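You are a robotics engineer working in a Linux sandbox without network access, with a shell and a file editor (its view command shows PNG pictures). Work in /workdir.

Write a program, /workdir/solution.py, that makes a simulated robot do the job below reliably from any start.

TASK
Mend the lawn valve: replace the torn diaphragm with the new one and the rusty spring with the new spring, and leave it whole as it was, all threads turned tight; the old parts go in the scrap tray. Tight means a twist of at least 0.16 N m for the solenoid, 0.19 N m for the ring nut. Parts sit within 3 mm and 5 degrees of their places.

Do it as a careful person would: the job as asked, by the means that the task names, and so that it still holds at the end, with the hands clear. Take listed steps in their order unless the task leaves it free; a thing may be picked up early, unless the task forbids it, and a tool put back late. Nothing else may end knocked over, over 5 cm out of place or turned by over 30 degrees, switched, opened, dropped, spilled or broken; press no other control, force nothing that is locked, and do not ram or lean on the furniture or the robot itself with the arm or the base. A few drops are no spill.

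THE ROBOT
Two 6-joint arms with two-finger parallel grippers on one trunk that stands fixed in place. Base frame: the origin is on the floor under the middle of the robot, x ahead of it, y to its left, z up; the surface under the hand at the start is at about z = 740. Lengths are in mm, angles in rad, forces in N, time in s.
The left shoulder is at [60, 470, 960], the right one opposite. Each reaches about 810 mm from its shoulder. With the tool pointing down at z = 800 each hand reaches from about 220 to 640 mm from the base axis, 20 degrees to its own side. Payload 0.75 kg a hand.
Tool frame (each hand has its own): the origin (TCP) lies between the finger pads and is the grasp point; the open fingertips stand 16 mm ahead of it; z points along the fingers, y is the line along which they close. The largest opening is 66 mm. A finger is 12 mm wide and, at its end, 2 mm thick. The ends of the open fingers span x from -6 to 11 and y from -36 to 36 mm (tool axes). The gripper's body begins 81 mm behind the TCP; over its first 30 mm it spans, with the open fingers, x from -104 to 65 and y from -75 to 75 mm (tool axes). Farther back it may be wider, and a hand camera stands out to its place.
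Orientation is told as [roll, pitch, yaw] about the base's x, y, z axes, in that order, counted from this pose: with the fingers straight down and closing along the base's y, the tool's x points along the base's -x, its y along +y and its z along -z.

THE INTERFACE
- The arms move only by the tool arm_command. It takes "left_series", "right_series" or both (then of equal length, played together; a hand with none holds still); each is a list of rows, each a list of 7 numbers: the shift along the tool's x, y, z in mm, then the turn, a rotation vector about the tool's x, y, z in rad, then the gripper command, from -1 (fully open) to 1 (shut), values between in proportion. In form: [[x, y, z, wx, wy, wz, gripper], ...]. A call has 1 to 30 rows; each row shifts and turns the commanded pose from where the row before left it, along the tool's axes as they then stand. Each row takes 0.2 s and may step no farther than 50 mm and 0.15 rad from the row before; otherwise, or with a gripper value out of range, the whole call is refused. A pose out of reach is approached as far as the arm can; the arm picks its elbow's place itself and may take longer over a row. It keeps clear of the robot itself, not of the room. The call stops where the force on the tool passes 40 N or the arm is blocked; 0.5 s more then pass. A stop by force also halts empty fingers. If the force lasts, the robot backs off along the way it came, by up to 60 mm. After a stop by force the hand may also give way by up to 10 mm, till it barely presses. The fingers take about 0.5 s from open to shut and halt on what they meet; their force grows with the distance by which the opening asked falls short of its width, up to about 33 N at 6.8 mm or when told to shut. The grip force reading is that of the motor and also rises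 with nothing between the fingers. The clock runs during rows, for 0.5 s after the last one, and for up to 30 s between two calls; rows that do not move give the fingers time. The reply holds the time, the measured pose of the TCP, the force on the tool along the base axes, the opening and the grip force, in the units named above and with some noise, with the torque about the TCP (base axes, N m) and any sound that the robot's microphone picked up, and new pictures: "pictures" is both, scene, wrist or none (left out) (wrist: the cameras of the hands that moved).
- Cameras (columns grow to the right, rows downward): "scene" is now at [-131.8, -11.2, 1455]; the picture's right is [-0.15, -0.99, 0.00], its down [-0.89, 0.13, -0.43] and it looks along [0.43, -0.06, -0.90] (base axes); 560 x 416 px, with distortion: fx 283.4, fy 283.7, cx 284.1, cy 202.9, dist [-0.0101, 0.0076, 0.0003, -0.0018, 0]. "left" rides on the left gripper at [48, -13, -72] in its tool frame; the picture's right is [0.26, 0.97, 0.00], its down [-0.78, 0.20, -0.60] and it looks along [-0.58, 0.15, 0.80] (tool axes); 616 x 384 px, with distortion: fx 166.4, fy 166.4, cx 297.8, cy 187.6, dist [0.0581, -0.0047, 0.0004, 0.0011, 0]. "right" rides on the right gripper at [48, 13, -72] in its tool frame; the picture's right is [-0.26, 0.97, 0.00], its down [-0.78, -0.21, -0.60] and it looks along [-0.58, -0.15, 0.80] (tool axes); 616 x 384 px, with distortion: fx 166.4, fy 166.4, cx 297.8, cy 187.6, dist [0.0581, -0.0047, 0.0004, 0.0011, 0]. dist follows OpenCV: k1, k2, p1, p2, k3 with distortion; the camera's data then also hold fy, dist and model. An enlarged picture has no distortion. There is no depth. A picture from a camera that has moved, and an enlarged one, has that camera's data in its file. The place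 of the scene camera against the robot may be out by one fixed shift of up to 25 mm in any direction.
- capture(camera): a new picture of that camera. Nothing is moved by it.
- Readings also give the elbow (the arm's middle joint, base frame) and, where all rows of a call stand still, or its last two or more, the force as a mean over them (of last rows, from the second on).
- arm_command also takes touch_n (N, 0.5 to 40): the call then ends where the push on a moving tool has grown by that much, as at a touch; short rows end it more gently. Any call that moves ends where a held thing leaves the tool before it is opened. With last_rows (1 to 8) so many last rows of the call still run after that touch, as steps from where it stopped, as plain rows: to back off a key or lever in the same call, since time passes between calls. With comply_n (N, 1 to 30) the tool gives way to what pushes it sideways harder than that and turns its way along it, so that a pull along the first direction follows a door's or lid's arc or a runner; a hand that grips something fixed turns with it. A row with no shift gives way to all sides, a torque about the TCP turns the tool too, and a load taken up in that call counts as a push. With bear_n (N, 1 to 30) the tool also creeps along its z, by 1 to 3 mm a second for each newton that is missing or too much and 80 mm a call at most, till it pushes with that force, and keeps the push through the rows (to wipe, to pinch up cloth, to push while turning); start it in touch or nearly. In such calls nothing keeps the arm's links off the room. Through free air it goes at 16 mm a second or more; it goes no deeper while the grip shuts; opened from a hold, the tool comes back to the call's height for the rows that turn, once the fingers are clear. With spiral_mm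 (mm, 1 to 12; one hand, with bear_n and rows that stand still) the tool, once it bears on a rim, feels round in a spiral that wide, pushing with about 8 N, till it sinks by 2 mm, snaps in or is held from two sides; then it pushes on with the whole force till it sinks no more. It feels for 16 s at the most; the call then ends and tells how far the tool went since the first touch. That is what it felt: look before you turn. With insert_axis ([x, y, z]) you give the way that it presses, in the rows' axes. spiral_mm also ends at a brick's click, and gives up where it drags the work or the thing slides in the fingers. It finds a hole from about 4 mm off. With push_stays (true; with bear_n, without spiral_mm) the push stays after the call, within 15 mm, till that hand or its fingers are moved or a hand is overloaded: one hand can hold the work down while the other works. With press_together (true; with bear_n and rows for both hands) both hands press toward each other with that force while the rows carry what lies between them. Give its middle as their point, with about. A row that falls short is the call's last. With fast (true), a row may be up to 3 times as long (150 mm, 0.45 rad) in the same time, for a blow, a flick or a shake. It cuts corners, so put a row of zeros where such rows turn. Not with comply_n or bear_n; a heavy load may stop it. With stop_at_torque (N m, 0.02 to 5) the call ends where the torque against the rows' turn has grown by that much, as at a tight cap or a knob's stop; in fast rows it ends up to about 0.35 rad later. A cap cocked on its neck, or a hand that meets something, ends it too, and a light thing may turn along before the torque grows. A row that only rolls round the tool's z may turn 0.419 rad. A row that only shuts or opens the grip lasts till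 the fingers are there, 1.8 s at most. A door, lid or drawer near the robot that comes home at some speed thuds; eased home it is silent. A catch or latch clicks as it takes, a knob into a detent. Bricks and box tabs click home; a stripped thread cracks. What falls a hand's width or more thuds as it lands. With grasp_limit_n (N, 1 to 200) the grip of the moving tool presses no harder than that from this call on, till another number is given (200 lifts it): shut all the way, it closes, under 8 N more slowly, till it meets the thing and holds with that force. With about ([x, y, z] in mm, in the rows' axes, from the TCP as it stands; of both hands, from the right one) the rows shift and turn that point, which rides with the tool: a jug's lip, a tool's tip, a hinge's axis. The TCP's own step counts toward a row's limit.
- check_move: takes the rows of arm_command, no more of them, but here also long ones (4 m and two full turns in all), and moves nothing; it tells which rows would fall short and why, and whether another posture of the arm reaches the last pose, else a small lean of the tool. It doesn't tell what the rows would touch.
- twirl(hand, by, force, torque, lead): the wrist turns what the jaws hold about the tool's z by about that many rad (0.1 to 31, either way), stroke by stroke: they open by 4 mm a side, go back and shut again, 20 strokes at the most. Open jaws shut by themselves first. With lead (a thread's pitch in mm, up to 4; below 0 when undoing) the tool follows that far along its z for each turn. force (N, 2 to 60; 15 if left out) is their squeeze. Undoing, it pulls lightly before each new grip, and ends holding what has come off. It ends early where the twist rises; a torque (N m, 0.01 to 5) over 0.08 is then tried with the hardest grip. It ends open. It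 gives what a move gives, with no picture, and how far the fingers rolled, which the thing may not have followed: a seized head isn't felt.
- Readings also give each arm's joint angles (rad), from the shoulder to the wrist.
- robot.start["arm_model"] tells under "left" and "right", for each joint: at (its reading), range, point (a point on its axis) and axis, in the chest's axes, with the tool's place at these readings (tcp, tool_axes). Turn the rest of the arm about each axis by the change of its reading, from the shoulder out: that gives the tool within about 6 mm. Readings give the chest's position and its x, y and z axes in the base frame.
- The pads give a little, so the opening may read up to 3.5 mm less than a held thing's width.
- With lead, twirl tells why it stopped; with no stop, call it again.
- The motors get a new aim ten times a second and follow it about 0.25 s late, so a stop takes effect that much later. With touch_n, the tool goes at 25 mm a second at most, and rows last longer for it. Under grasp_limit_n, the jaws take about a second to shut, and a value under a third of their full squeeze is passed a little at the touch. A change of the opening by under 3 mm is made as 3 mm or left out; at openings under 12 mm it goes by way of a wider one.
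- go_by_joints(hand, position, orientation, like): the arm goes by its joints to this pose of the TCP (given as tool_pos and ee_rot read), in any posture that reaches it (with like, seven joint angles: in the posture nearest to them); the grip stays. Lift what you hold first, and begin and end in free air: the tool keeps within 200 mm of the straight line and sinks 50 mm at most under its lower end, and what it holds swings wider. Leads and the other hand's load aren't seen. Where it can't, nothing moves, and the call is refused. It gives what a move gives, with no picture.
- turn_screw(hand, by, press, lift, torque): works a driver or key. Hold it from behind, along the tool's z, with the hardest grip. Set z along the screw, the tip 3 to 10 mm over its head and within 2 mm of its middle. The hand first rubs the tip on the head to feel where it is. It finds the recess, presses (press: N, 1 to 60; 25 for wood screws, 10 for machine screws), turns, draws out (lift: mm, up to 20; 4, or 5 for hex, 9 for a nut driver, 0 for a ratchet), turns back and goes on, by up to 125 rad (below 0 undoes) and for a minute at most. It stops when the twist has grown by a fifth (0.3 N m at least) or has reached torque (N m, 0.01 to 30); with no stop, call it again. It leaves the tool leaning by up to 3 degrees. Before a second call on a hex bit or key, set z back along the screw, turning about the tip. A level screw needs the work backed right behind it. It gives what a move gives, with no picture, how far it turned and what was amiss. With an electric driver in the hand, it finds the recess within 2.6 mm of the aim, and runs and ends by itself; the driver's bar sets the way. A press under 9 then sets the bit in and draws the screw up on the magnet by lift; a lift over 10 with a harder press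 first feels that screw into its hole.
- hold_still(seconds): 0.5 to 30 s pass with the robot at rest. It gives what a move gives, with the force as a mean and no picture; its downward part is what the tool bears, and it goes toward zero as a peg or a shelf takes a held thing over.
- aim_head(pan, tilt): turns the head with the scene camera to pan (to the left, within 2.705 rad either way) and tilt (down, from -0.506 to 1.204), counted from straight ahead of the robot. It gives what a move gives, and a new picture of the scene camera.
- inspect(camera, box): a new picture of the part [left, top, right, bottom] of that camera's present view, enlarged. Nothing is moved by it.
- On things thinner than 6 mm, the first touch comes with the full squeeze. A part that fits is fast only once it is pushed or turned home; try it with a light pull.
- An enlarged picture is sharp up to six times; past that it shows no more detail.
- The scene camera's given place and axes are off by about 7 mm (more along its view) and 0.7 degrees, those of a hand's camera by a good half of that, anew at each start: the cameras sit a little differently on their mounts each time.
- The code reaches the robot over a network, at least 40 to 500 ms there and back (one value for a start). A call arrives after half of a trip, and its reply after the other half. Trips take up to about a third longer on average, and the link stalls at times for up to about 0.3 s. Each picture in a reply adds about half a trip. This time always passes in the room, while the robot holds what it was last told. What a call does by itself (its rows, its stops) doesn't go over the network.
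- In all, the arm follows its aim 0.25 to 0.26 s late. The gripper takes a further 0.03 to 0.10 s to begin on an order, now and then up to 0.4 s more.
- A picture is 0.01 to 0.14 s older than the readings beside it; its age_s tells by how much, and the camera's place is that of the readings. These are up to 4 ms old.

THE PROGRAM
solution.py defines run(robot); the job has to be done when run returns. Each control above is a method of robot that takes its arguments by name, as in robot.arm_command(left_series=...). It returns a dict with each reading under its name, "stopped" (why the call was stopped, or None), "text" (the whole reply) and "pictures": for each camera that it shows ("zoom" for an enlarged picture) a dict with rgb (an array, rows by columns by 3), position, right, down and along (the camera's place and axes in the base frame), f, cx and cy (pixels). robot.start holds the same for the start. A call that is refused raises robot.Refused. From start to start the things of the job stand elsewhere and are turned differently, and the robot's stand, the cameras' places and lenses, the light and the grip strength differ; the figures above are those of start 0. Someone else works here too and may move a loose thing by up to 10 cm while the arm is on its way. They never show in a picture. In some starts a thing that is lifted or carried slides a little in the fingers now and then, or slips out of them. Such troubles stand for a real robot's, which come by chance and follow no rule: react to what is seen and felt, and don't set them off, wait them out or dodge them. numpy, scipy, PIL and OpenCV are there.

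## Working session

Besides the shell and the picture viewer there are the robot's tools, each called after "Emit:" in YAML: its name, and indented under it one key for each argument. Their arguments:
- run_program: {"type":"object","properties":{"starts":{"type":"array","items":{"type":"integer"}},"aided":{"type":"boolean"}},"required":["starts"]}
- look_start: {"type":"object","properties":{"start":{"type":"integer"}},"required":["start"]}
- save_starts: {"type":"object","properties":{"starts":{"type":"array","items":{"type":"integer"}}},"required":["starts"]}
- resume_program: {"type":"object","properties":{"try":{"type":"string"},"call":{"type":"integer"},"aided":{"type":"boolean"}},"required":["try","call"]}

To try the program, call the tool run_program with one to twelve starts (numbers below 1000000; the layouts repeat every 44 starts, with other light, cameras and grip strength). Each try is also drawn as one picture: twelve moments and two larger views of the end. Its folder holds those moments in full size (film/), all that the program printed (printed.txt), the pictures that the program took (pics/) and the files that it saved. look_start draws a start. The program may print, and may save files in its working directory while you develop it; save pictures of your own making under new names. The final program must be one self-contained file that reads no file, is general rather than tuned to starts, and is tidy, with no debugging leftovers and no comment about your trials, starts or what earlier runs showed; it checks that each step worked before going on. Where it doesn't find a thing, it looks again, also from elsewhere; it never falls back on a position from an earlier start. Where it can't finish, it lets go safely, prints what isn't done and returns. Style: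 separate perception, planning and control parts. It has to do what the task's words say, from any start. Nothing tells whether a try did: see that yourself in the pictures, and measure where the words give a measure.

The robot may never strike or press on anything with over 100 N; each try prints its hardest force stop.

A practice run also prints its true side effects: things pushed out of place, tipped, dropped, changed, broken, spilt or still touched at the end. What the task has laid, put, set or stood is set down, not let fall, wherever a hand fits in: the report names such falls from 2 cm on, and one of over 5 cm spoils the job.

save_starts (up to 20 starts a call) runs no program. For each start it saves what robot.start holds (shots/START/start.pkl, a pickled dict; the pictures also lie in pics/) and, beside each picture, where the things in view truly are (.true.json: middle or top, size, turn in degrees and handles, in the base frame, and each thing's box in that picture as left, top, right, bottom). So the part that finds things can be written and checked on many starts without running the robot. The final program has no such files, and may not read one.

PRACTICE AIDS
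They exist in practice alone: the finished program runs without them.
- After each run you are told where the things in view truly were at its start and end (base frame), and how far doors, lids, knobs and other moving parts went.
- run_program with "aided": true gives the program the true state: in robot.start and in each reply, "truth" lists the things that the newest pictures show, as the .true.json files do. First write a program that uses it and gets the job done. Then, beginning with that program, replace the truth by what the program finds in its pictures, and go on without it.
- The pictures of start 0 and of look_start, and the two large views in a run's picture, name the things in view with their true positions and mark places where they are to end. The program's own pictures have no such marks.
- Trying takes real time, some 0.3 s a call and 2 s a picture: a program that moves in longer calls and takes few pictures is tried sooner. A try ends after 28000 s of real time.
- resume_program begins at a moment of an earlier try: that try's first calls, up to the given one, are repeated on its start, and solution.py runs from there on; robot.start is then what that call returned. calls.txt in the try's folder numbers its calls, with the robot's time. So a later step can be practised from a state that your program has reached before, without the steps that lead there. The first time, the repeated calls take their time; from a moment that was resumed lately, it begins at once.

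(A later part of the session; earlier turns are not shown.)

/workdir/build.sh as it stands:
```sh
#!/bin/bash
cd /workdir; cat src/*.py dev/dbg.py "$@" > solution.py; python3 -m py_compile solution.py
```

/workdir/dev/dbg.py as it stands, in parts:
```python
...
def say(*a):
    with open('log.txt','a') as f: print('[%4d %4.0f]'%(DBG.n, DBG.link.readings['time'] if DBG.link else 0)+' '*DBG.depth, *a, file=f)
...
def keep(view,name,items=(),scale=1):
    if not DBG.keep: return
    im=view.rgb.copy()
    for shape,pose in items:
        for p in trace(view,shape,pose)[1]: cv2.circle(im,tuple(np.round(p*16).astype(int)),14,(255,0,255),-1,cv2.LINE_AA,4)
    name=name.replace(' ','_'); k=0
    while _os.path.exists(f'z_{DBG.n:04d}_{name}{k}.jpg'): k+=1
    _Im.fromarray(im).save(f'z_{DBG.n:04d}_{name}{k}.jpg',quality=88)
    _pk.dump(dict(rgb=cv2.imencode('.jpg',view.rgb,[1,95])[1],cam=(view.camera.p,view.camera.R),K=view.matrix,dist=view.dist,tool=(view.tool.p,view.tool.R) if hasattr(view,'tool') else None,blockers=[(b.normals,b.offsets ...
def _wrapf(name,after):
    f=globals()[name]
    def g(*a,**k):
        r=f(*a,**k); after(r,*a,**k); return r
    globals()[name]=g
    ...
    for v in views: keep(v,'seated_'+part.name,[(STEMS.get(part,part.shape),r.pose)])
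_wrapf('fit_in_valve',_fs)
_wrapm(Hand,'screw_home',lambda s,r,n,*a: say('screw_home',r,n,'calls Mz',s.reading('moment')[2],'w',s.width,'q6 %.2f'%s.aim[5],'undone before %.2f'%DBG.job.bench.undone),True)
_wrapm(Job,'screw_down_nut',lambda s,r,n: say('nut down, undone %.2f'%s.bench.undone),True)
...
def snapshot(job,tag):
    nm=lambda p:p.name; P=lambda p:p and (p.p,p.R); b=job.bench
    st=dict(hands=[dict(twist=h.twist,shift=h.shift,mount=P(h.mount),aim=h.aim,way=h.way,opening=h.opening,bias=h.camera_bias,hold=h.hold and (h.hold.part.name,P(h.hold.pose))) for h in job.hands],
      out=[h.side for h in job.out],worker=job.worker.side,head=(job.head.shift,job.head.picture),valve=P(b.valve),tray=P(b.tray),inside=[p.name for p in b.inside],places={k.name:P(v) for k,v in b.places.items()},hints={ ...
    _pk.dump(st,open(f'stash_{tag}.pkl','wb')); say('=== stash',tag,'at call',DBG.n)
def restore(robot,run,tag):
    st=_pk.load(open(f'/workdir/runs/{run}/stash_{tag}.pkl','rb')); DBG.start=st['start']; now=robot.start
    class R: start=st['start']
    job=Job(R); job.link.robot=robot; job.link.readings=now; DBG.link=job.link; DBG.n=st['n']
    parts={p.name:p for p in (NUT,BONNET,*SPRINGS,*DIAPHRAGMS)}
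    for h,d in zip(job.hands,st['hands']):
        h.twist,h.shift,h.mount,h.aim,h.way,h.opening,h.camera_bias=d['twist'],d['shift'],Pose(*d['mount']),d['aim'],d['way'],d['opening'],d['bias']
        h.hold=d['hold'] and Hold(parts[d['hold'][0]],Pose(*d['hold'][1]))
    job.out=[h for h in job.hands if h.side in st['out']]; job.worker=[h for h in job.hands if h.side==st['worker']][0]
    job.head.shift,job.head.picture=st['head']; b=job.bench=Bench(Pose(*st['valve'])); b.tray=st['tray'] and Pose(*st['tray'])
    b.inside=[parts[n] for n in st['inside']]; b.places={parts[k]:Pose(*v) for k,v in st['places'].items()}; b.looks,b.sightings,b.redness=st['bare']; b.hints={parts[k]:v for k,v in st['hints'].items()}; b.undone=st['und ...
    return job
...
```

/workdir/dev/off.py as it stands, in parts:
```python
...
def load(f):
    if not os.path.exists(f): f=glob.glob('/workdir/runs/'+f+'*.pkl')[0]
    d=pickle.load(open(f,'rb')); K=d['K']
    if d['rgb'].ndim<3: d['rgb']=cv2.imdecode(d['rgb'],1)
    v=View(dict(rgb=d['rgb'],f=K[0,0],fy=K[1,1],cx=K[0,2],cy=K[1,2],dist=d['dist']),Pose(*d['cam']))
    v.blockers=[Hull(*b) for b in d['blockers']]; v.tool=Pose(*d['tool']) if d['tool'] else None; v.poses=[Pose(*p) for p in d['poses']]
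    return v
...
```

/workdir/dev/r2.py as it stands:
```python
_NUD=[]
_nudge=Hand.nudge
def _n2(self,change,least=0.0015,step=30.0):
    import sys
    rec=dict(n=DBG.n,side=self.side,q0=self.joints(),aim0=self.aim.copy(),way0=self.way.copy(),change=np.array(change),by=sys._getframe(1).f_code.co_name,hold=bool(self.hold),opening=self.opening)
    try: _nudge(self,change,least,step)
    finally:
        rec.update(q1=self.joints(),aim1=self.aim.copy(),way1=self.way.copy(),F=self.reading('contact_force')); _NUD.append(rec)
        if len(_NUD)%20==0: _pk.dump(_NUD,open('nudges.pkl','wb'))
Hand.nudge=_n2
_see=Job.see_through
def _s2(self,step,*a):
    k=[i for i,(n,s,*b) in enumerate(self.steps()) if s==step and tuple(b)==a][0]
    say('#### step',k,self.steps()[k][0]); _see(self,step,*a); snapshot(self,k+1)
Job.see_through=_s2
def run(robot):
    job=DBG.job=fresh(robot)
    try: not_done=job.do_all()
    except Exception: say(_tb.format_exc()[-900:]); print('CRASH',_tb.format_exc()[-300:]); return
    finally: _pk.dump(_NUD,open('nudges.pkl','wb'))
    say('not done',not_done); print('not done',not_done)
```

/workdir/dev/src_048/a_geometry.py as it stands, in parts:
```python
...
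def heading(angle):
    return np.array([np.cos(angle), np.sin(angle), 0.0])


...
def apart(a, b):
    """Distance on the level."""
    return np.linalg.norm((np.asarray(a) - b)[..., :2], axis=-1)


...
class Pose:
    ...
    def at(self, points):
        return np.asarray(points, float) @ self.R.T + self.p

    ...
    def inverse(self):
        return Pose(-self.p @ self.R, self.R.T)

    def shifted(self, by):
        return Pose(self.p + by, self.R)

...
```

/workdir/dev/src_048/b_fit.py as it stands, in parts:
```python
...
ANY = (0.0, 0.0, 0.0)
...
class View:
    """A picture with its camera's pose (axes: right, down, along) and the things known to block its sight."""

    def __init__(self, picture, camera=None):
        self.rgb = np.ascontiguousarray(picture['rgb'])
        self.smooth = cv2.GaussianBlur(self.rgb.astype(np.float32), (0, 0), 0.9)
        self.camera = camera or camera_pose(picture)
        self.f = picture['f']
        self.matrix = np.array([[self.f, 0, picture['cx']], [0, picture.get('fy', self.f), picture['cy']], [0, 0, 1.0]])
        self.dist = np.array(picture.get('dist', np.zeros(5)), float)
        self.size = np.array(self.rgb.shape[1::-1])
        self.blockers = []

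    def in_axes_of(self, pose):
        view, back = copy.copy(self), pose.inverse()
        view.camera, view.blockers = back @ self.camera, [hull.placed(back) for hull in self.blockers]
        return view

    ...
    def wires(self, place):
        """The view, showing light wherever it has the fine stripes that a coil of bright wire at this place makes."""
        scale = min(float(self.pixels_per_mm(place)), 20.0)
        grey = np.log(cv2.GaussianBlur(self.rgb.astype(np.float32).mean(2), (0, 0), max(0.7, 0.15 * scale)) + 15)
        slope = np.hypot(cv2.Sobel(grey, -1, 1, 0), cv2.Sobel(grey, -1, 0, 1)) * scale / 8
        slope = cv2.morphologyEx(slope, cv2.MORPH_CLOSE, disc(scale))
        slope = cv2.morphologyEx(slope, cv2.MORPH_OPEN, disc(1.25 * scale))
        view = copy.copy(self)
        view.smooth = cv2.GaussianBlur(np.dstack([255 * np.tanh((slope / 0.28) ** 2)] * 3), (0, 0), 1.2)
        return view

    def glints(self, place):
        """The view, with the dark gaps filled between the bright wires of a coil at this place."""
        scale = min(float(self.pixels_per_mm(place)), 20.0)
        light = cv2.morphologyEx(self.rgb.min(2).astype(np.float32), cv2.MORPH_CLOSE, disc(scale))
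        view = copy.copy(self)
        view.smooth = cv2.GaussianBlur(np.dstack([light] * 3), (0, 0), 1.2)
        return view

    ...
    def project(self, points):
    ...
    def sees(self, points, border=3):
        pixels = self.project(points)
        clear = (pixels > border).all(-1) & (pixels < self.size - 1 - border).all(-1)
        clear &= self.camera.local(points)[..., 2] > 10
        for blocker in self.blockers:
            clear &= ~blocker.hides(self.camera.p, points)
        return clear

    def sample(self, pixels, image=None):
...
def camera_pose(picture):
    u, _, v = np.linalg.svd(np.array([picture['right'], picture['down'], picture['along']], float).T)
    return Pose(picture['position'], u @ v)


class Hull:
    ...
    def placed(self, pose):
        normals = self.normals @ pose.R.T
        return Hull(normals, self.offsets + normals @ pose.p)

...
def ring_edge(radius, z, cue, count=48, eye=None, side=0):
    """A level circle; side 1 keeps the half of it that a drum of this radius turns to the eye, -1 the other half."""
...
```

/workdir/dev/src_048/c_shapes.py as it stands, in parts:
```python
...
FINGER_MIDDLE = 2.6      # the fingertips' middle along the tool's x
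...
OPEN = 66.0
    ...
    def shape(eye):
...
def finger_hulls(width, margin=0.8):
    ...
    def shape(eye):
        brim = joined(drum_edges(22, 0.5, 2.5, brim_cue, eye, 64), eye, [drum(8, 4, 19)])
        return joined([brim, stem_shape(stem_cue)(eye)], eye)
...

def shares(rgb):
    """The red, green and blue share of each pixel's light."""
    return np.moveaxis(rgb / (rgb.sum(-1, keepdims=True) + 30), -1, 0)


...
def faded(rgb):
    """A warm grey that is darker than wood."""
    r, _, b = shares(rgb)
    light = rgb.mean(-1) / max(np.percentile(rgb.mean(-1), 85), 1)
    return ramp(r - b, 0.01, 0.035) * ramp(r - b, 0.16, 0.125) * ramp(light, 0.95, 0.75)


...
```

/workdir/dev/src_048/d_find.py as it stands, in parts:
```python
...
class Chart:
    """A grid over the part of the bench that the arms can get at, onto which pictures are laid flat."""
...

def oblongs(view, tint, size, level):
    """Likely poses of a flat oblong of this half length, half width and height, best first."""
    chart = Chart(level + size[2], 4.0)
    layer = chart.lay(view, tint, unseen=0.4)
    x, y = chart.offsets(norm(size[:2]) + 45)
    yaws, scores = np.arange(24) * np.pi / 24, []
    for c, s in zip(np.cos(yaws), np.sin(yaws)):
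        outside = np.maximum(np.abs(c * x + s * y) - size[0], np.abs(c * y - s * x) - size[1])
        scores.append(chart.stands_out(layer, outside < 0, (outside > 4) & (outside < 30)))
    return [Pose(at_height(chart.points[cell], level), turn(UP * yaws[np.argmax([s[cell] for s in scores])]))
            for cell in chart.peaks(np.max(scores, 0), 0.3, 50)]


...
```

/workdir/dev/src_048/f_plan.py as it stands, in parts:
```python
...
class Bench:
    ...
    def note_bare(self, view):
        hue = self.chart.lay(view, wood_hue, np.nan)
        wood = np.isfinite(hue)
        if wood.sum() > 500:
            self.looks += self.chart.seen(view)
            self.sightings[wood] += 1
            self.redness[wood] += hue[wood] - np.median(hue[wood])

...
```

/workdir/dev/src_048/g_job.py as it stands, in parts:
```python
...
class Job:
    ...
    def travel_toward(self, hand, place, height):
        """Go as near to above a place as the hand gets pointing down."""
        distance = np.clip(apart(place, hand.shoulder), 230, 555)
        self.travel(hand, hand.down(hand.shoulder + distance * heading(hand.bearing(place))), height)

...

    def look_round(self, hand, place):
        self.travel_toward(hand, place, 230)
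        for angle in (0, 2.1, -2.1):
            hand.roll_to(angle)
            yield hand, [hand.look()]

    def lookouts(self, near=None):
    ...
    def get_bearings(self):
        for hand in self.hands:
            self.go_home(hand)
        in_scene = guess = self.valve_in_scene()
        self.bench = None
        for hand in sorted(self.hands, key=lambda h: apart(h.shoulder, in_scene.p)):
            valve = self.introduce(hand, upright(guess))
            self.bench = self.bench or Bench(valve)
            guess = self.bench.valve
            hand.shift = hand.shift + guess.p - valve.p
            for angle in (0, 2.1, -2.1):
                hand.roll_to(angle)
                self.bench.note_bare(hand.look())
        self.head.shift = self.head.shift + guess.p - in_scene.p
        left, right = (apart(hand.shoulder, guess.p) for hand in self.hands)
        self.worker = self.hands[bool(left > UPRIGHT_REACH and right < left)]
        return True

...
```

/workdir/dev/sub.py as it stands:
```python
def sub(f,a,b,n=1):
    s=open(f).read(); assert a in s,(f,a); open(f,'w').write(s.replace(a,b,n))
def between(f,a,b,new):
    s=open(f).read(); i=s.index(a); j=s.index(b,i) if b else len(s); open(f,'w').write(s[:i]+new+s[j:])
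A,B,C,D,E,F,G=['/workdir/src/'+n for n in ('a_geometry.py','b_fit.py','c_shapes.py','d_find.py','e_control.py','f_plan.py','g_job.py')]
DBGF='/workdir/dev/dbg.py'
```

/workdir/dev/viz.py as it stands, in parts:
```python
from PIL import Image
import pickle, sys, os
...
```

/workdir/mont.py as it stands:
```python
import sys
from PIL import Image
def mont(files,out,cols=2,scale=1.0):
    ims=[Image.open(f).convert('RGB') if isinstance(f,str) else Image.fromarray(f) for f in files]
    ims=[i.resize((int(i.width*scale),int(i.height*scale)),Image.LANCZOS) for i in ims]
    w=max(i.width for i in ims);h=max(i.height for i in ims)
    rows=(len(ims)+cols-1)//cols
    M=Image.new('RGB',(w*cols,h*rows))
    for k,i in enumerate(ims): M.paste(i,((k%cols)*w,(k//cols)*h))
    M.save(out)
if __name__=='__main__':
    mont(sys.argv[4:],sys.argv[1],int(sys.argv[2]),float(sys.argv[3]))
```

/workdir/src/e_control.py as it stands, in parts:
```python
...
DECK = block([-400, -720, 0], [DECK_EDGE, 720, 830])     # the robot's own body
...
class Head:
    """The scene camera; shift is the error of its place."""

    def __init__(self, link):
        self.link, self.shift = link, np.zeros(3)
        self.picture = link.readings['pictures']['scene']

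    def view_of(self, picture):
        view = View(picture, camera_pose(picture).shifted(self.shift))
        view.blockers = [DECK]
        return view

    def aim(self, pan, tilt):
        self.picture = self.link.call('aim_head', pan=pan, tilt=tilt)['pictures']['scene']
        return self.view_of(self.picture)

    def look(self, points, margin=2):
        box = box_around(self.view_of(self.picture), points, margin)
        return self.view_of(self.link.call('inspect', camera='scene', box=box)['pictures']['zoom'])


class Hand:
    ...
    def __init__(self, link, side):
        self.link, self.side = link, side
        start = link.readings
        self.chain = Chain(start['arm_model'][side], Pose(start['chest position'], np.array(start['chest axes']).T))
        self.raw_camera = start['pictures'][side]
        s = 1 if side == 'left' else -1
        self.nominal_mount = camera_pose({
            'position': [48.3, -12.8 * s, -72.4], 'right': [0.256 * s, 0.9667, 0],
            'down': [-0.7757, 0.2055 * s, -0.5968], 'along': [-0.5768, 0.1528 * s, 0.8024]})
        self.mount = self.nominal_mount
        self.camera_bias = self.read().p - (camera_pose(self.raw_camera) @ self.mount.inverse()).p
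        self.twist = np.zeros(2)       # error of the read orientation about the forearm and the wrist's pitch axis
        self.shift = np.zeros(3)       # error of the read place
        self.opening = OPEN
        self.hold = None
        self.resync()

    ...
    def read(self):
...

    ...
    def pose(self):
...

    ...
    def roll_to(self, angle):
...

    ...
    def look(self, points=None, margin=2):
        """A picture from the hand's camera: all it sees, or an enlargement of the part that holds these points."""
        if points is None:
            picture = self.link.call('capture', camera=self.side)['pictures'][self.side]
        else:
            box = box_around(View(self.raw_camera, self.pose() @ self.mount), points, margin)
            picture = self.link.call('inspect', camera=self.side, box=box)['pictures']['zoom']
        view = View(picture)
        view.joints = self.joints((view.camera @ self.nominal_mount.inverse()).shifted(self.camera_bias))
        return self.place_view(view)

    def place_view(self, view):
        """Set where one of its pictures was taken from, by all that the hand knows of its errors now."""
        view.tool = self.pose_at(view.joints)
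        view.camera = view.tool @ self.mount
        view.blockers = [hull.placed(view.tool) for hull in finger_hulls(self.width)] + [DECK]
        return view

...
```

```bash
cd /workdir && cat > dev/t_cast.py <<'EOF'
exec(open('/workdir/dev/off.py').read())
import re,json
from PIL import Image
def finger_px(side):
    s=1 if side=='left' else -1
    mount=camera_pose({'position': [48.3, -12.8 * s, -72.4], 'right': [0.256 * s, 0.9667, 0],'down': [-0.7757, 0.2055 * s, -0.5968], 'along': [-0.5768, 0.1528 * s, 0.8024]})
    return mount
def logs(c): return np.log(c[0]/c[2]),np.log(c[1]/np.sqrt(c[0]*c[2]))
rows=[]
for d in sorted(glob.glob('/workdir/runs/04[3456]_start*')+glob.glob('/workdir/runs/039_start*')):
    fing={}
    for side in ('left','right'):
        rgb=np.array(Image.open(f'{d}/pics/000_{side}.png').convert('RGB')).astype(np.float32)
        h,w=rgb.shape[:2]; part=rgb[int(.75*h):].reshape(-1,3); l=part.mean(1); sel=part[(l>8)&(l<70)]
        fing[side]=sel.mean(0)
    seen={}; side=None; out={}
    for l in open(d+'/log.txt'):
        m=re.search(r' grasp (left|right)',l)
        if m: side=m[1]
        m=re.match(r'\[\s*(\d+)\s+\d+\](\s\s+)fit_part torn diaphragm (\d) \[(.*?)\] d .*share ([\d.]+) (\d+) T\[(.*?)\] y\S+ t(\d+)',l)
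        if not m or not side: continue
        f=f'{d}/z_{int(m[1]):04d}_torn_diaphragm0.pkl'
        if not os.path.exists(f) or apart(np.array(m[4].split(),float),np.array(m[7].split(','),float))>25 or float(m[5])<.6: continue
        v=load(f); pose=v.poses[0]
        pts=pose.at(ring_edge(17,2.5,ANY).points); c=np.median(v.sample(v.project(pts[v.sees(pts)])),0)
        pts=pose.at(ring_edge(34,0,ANY).points); wd=np.median(v.sample(v.project(pts[v.sees(pts)])),0)
        out[side]=(c,wd)
    for side,(c,wd) in out.items():
        sh=lambda c:(c[0]-c[2])/(c.sum()+30)
        rows.append((os.path.basename(d),side,*logs(fing[side]),*logs(c),*logs(wd),sh(c),sh(wd),fing[side].mean()))
for r in sorted(rows,key=lambda r:r[4])[::2]: print('%s %-5s finger %.2f %.2f  dia %.2f %.2f  wood %.2f %.2f  share dia %.3f wood %.3f  lum %.0f'%r)
A=np.array([r[2:8] for r in rows]); np.set_printoptions(precision=3,suppress=True)
print(len(A),'mean',A.mean(0),'std',A.std(0)); print('dia-finger',(A[:,2:4]-A[:,:2]).mean(0),(A[:,2:4]-A[:,:2]).std(0),'dia-wood',(A[:,2:4]-A[:,4:]).mean(0),(A[:,2:4]-A[:,4:]).std(0),'wood-finger',(A[:,4:]-A[:,:2]).mean(0),(A[:,4:]-A[:,:2]).std(0))
EOF
python3 dev/t_cast.py
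```

```text
045_start75 right finger -0.13 -0.00  dia 0.14 0.01  wood 0.22 0.07  share dia 0.040 wood 0.067  lum 32
039_start29 right finger -0.04 0.02  dia 0.16 0.04  wood 0.29 0.10  share dia 0.047 wood 0.088  lum 31
045_start82 right finger -0.04 -0.02  dia 0.17 0.00  wood 0.28 0.05  share dia 0.053 wood 0.086  lum 34
039_start30 right finger 0.05 0.01  dia 0.23 0.02  wood 0.35 0.08  share dia 0.069 wood 0.106  lum 30
046_start24 right finger 0.04 -0.01  dia 0.24 0.01  wood 0.34 0.07  share dia 0.072 wood 0.103  lum 32
045_start77 right finger 0.12 0.01  dia 0.25 0.02  wood 0.39 0.10  share dia 0.073 wood 0.114  lum 30
044_start69 right finger 0.06 -0.04  dia 0.26 -0.00  wood 0.34 0.05  share dia 0.076 wood 0.103  lum 33
044_start66 right finger 0.10 -0.00  dia 0.26 0.01  wood 0.37 0.07  share dia 0.079 wood 0.114  lum 31
044_start72 right finger 0.10 0.04  dia 0.27 0.05  wood 0.41 0.11  share dia 0.081 wood 0.124  lum 33
044_start52 right finger 0.00 -0.00  dia 0.27 0.02  wood 0.37 0.09  share dia 0.078 wood 0.109  lum 22
039_start5 right finger 0.09 0.01  dia 0.28 0.04  wood 0.42 0.10  share dia 0.081 wood 0.126  lum 31
044_start63 right finger 0.10 -0.00  dia 0.28 0.02  wood 0.45 0.09  share dia 0.083 wood 0.134  lum 32
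045_start86 right finger 0.09 0.02  dia 0.30 0.03  wood 0.37 0.08  share dia 0.090 wood 0.111  lum 35
044_start64 right finger 0.11 -0.01  dia 0.30 0.02  wood 0.42 0.07  share dia 0.091 wood 0.129  lum 40
045_start85 right finger 0.14 0.00  dia 0.31 0.02  wood 0.37 0.08  share dia 0.092 wood 0.114  lum 36
044_start62 right finger 0.16 0.02  dia 0.32 0.05  wood 0.42 0.10  share dia 0.095 wood 0.126  lum 33
039_start4 right finger 0.20 -0.00  dia 0.33 0.02  wood 0.46 0.08  share dia 0.097 wood 0.137  lum 31
045_start68 right finger 0.20 0.03  dia 0.35 0.05  wood 0.45 0.11  share dia 0.105 wood 0.136  lum 30
044_start59 right finger 0.15 -0.01  dia 0.37 0.02  wood 0.50 0.09  share dia 0.106 wood 0.148  lum 33
043_start55 right finger 0.27 0.01  dia 0.37 0.02  wood 0.55 0.09  share dia 0.113 wood 0.165  lum 38
043_start60 right finger 0.27 -0.00  dia 0.39 0.01  wood 0.57 0.10  share dia 0.117 wood 0.169  lum 37
045_start65 right finger 0.23 0.02  dia 0.41 0.04  wood 0.51 0.11  share dia 0.119 wood 0.151  lum 31
046_start65 right finger 0.23 0.02  dia 0.43 0.05  wood 0.50 0.11  share dia 0.123 wood 0.148  lum 31
45 mean [0.118 0.01  0.291 0.026 0.407 0.09 ] std [0.095 0.018 0.073 0.014 0.078 0.016]
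dia-finger [0.173 0.017] [0.036 0.009] dia-wood [-0.115 -0.064] [0.028 0.009] wood-finger [0.289 0.08 ] [0.036 0.01 ]
```

```bash
cd /workdir && cat > dev/t_cast2.py <<'EOF'
exec(open('/workdir/dev/t_cast.py').read().split("for r in sorted(rows")[0])
def pic(f):
    j=json.load(open(f[:-4]+'.json')); j['rgb']=np.array(Image.open(f).convert('RGB')); return j
def finger_colour(p,side,backs):
    v=View(p,finger_px(side))
    pts=np.array([[FINGER_MIDDLE+x,s*(33+k*b),16-b] for b in backs for s in (-1,1) for k in (0.15,0.25,0.35) for x in (-2,0,2)])
    pts=pts[v.sees(pts)]; c=v.sample(v.project(pts)); return c.mean(0),np.median(c,0),len(pts)
def wood_colour(p):
    v=View(p); ch=Chart(740,8.0); ok=v.sees(ch.points)&(ch.points[...,0]>200)&(np.abs(ch.points[...,1])<450)&(ch.points[...,0]<650)
    c=v.sample(v.project(ch.points[ok])); c=c[(c.max(1)<250)&(c.sum(1)>250)]; return np.median(c,0)
rows.append(('049_start109','right',0,0,*logs(np.array([78,80.5,75.])),*logs(np.array([140,143,116.])),0,0,0))
res=[]
for r in rows:
    d='/workdir/runs/'+r[0]; side=r[1]
    p=pic(f'{d}/pics/000_{side}.png')
    if 'f' not in p: p['f']=p['fx']
    a,m,n=finger_colour(p,side,np.arange(20,70,4)); a2,m2,_=finger_colour(p,side,np.arange(40,80,3))
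    fs=sorted(glob.glob(f'{d}/pics/0*_{side}.png'))[1:4]; w=[]
    for f in fs:
        q=pic(f); q={**p,**q}; w.append(wood_colour(q))
    res.append([r[4],r[5],*logs(a),*logs(m),*logs(a2),*logs(np.mean(w,0))])
R=np.array(res); np.set_printoptions(precision=3,suppress=True,linewidth=200)
print('raw',R[:-1,:2].std(0),R[-1,:2])
for k,name in enumerate(['finger mean','finger median','finger base','wood']):
    X=R[:,2+2*k:4+2*k]; e=R[:,:2]-X
    print(name,'ref mean',X[:-1].mean(0),'std',X[:-1].std(0),'resid mean',e[:-1].mean(0),'std',e[:-1].std(0),'range',e[:,0].min().round(3),e[:,0].max().round(3),'109:',e[-1],'slope',np.polyfit(X[:,0],R[:,0],1)[0].round(2))
EOF
python3 dev/t_cast2.py
```

```text
raw [0.073 0.014] [0.039 0.051]
finger mean ref mean [0.215 0.027] std [0.097 0.019] resid mean [ 0.077 -0.001] std [0.043 0.01 ] range 0.015 0.199 109: [ 0.079 -0.001] slope 0.73
finger median ref mean [0.216 0.029] std [0.114 0.021] resid mean [ 0.075 -0.003] std [0.06  0.014] range -0.038 0.221 109: [ 0.108 -0.018] slope 0.61
finger base ref mean [0.188 0.024] std [0.096 0.02 ] resid mean [0.103 0.002] std [0.047 0.011] range 0.013 0.23 109: [0.101 0.   ] slope 0.72
wood ref mean [0.398 0.074] std [0.069 0.014] resid mean [-0.106 -0.048] std [0.029 0.008] range -0.161 0.008 109: [-0.098 -0.036] slope 0.97
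```

```bash
cd /workdir && cat > dev/t_cast3.py <<'EOF'
exec(open('/workdir/dev/t_cast2.py').read().split("res=[]")[0])
def valve_of(d):
    if os.path.exists(d+'/log.txt'):
        m=re.search(r'whole \[(.*?)\].*T\[(.*?)\]',open(d+'/log.txt').read()); return np.array(m[2].split(','),float)*[1,1,0]+[0,0,740]
    return np.array([482,200,740.])
def est(views,place,lo):
    points=place+np.array([r*heading(a) for r in range(110,231,15) for a in np.arange(72)*np.pi/36])
    c=np.vstack([v.sample(v.project(points[v.sees(points)])) for v in views if v.sees(points).any()])
    c=c[(c.max(1)<250)&(c.min(1)>60)]
    t=np.log(c); t-=t.mean(1,keepdims=True); w=t[:,0]-t[:,2]
    return np.exp(np.median(t[w>=np.percentile(w,lo)],0)),len(c)
def vw(f,d,side):
    p=pic(f'{d}/pics/000_{side}.png'); q={**p,**pic(f)}; q.setdefault('f',q.get('fx')); v=View(q); v.blockers=[DECK]
    if side!='scene': v.blockers+=[h.placed(v.camera@finger_px(side).inverse()) for h in finger_hulls(66,4)]
    return v
np.set_printoptions(precision=3,suppress=True,linewidth=200)
R=[];H=[]
for r in rows:
    d='/workdir/runs/'+r[0]; side=r[1]; place=valve_of(d)
    vs=[vw(f,d,side) for f in sorted(glob.glob(f'{d}/pics/0*_{side}.png'))[1:4]]
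    R.append([r[4],r[5]]+[x for lo in (0,30,50) for x in logs(est(vs,place,lo)[0])]+[x for lo in (0,30,50) for x in logs(est(vs[:1],place,lo)[0])])
    hv=[vw(sorted(glob.glob(f'{d}/pics/0*_scene.png'))[1],d,'scene')]
    deck=np.median(hv[0].sample(hv[0].project(np.array([[x,y,830] for x in (40,80,120) for y in range(-200,201,20)]))),0)
    H.append([*logs(deck)]+[x for lo in (0,30,50) for x in logs(est(hv,place,lo)[0])]+[est(hv,place,0)[1]])
R=np.array(R);H=np.array(H)
for k in range(6):
    X=R[:,2+2*k:4+2*k]; e=R[:,:2]-X
    print(k,'ref mean',X.mean(0),'std',X.std(0),'resid mean',e.mean(0),'std',e.std(0),'range',e[:,0].min().round(3),e[:,0].max().round(3),rows[e[:,0].argmax()][0])
for k in range(3):
    X=H[:,2+2*k:4+2*k]; e=H[:,:2]-X
    print('head',k,'ref mean',X.mean(0),'std',X.std(0),'resid',e.mean(0),e.std(0),e[:,0].min().round(3),e[:,0].max().round(3),'n',H[:,-1].min())
EOF
python3 dev/t_cast3.py
```

```text
0 ref mean [0.388 0.088] std [0.077 0.014] resid mean [-0.102 -0.061] std [0.024 0.005] range -0.16 -0.055 046_start65
1 ref mean [0.413 0.091] std [0.078 0.014] resid mean [-0.127 -0.064] std [0.023 0.005] range -0.182 -0.083 046_start65
2 ref mean [0.432 0.093] std [0.079 0.014] resid mean [-0.146 -0.067] std [0.022 0.005] range -0.196 -0.104 046_start65
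3 ref mean [0.39  0.089] std [0.079 0.013] resid mean [-0.105 -0.062] std [0.027 0.005] range -0.173 -0.041 046_start65
4 ref mean [0.417 0.092] std [0.079 0.014] resid mean [-0.131 -0.065] std [0.027 0.005] range -0.194 -0.068 046_start65
5 ref mean [0.436 0.094] std [0.08  0.014] resid mean [-0.15  -0.068] std [0.026 0.005] range -0.215 -0.092 046_start65
head 0 ref mean [0.373 0.083] std [0.098 0.018] resid [-0.43  -0.091] [0.074 0.015] -0.482 -0.117 n 63.0
head 1 ref mean [0.4   0.086] std [0.098 0.018] resid [-0.457 -0.095] [0.071 0.015] -0.504 -0.132 n 63.0
head 2 ref mean [0.424 0.089] std [0.091 0.017] resid [-0.481 -0.098] [0.061 0.013] -0.52 -0.203 n 63.0
```

```bash
cd /workdir && cat > /tmp/e.py <<'EOF'
exec(open('/workdir/dev/sub.py').read())
sub(B,'''    def __init__(self, picture, camera=None):
        self.rgb = np.ascontiguousarray(picture['rgb'])
        self.smooth = cv2.GaussianBlur(self.rgb.astype(np.float32), (0, 0), 0.9)
''','''    def __init__(self, picture, camera=None, gains=1.0):
        self.raw = np.ascontiguousarray(picture['rgb'], np.float32)
        self.balance(gains)
''')
sub(B,'''    def in_axes_of(self, pose):''','''    def balance(self, gains):
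        self.rgb = self.raw * np.float32(gains)
        self.smooth = cv2.GaussianBlur(self.rgb, (0, 0), 0.9)

    def in_axes_of(self, pose):''')
sub(B,'self.rgb.astype(np.float32).mean(2)','self.rgb.mean(2)')
sub(B,'self.rgb.min(2).astype(np.float32)','self.rgb.min(2)')
sub(C,'''def shares(rgb):''','''WOOD = np.array([200.0, 177.0, 130.0])     # the bench's colour under white light


def shares(rgb):''')
sub(D,'''def oblongs(view''','''def white_balance(views, place):
    """The gains that take a camera's colour cast out of its pictures, from how they show the bench round a place."""
    points = place + np.array([radius * heading(a) for radius in range(110, 231, 15) for a in np.arange(72) * np.pi / 36])
    colours = np.vstack([view.sample(view.project(points), view.raw)[view.sees(points)] for view in views])
    colours = colours[(colours.max(1) < 250) & (colours.min(1) > 60)]
    if len(colours) < 200:
        return np.ones(3)
    warmth = colours[:, 0] / colours[:, 2]
    wood = colours[warmth >= np.median(warmth)]
    gains = WOOD / np.median(wood / wood.mean(1, keepdims=True), 0)
    return gains / gains.min()


def oblongs(view''')
sub(E,'''    """The scene camera; shift is the error of its place."""

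    def __init__(self, link):
        self.link, self.shift = link, np.zeros(3)''','''    """The scene camera; shift is the error of its place, and gains undo its colour cast."""

    def __init__(self, link):
        self.link, self.shift, self.gains = link, np.zeros(3), np.ones(3)''')
sub(E,'View(picture, camera_pose(picture).shifted(self.shift))','View(picture, camera_pose(picture).shifted(self.shift), self.gains)')
sub(E,'''        self.opening = OPEN
        self.hold = None''','''        self.gains = np.ones(3)        # these undo the camera's colour cast
        self.opening = OPEN
        self.hold = None''')
sub(E,'''        view = View(picture)
''','''        view = View(picture, gains=self.gains)
''')
sub(G,'''    def look_round(self, hand, place):
        self.travel_toward(hand, place, 230)
        for angle in (0, 2.1, -2.1):
            hand.roll_to(angle)
            yield hand, [hand.look()]
''','''    def look_round(self, hand, place):
        self.travel_toward(hand, place, 230)
        for view in hand.look_about():
            yield hand, [view]
''')
sub(E,'''    def place_view(self, view):''','''    def look_about(self):
        for angle in (0, 2.1, -2.1):
            self.roll_to(angle)
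            yield self.look()

    def place_view(self, view):''')
sub(G,'''            for angle in (0, 2.1, -2.1):
                hand.roll_to(angle)
                self.bench.note_bare(hand.look())
''','''            views = list(hand.look_about())
            hand.gains = white_balance(views, guess.p)
            for view in views:
                view.balance(hand.gains)
                self.bench.note_bare(view)
''')
sub(G,'''        self.head.shift = self.head.shift + guess.p - in_scene.p
''','''        self.head.shift = self.head.shift + guess.p - in_scene.p
        self.head.gains = white_balance([self.head.view_of(self.head.picture)], guess.p)
''')
sub(DBGF,"im=view.rgb.copy()","im=view.rgb.clip(0,255).astype(np.uint8); plain=im.copy()")
sub(DBGF,"cv2.imencode('.jpg',view.rgb,[1,95])","cv2.imencode('.jpg',plain,[1,95])")
sub(DBGF,"bias=h.camera_bias,","bias=h.camera_bias,gains=h.gains,")
sub(DBGF,"head=(job.head.shift,job.head.picture),","head=(job.head.shift,job.head.picture),hgains=job.head.gains,")
sub(DBGF,"        h.hold=d['hold']","        h.gains=d.get('gains',np.ones(3)); job.head.gains=st.get('hgains',np.ones(3))\n        h.hold=d['hold']")
sub(DBGF,"_wrapf('fit_in_valve',_fs)","_wrapf('fit_in_valve',_fs)\n_wrapf('white_balance',lambda r,views,p: say('gains %.2f %.2f %.2f'%tuple(r)))")
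EOF
python3 /tmp/e.py && cat > /tmp/t.py <<'EOF'
exec(open('/workdir/dev/t_cast3.py').read().split("R=[];H=[]")[0])
from mont import mont
d='/workdir/runs/049_start109'; place=valve_of(d)
ims=[]
for side in ('left','right','scene'):
    vs=[vw(f,d,side) for f in sorted(glob.glob(f'{d}/pics/0*_{side}.png'))[1:4 if side!='scene' else 2]]
    g=white_balance(vs,place); print(side,g)
    ims.append(vs[0].raw.astype(np.uint8)); vs[0].balance(g); ims.append(vs[0].rgb.clip(0,255).astype(np.uint8))
    if side=='right':
        for n,(cx,cy,r) in {'342_zoom':(346,134,60),'359_zoom':(358,146,60)}.items():
            v=View(pic(f'{d}/pics/{n}.png'),gains=g); a=np.arange(48)*np.pi/24
            print(n,v.sample(np.c_[cx+r*np.cos(a),cy+r*np.sin(a)],faded(v.smooth).astype(np.float32)).mean())
        ims+= [v.raw.astype(np.uint8),v.rgb.clip(0,255).astype(np.uint8)]
mont(ims,'/tmp/m.png',4,0.5)
# head gains vs. deck over all runs
out=[]
for d in sorted(glob.glob('/workdir/runs/04[3456]_start*')):
    place=valve_of(d); v=vw(sorted(glob.glob(f'{d}/pics/0*_scene.png'))[1],d,'scene'); g=white_balance([v],place); v.balance(g)
    deck=np.median(v.sample(v.project(np.array([[x,y,830] for x in (40,80,120) for y in range(-200,201,20)]))),0)
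    out.append((round(float(logs(deck)[0]),2),os.path.basename(d)[3:],g.round(2).tolist()))
out.sort(); print(out[:4],out[-5:])
EOF
cp /tmp/t.py t_tmp.py; python3 t_tmp.py; rm t_tmp.py
```

```text
left [1.076 1.052 1.   ]
right [1.295 1.116 1.   ]
342_zoom 0.9935543
359_zoom 0.99098784
scene [1.    1.033 1.026]
[(-0.1, '_start30', [1.0, 1.0, 1.0]), (-0.09, '_start58', [1.01, 1.0, 1.0]), (-0.09, '_start79', [1.29, 1.13, 1.0]), (-0.09, '_start84', [1.02, 1.02, 1.0])] [(-0.02, '_start71', [1.0, 1.05, 1.14]), (-0.02, '_start74', [1.0, 1.0, 1.0]), (-0.02, '_start74', [1.0, 1.0, 1.0]), (-0.01, '_start59', [1.0, 1.0, 1.0]), (-0.01, '_start60', [1.0, 1.03, 1.08])]
```

View /tmp/m.png

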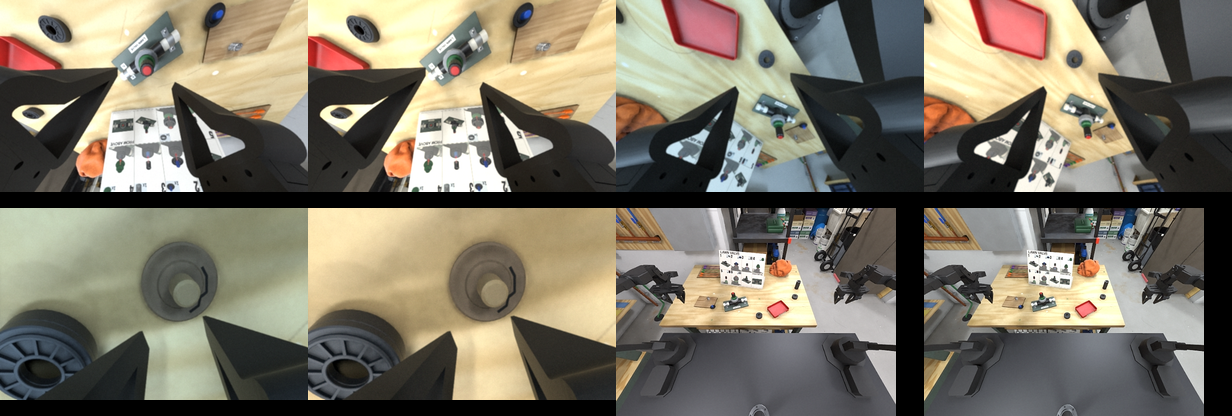

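```bash
cd /workdir && python3 dev/unused.py && ./build.sh dev/r2.py && cp -r src dev/src_050
```

```text
unused defs ['run']
unused stores ['_']
longest 131 lines 2090
```

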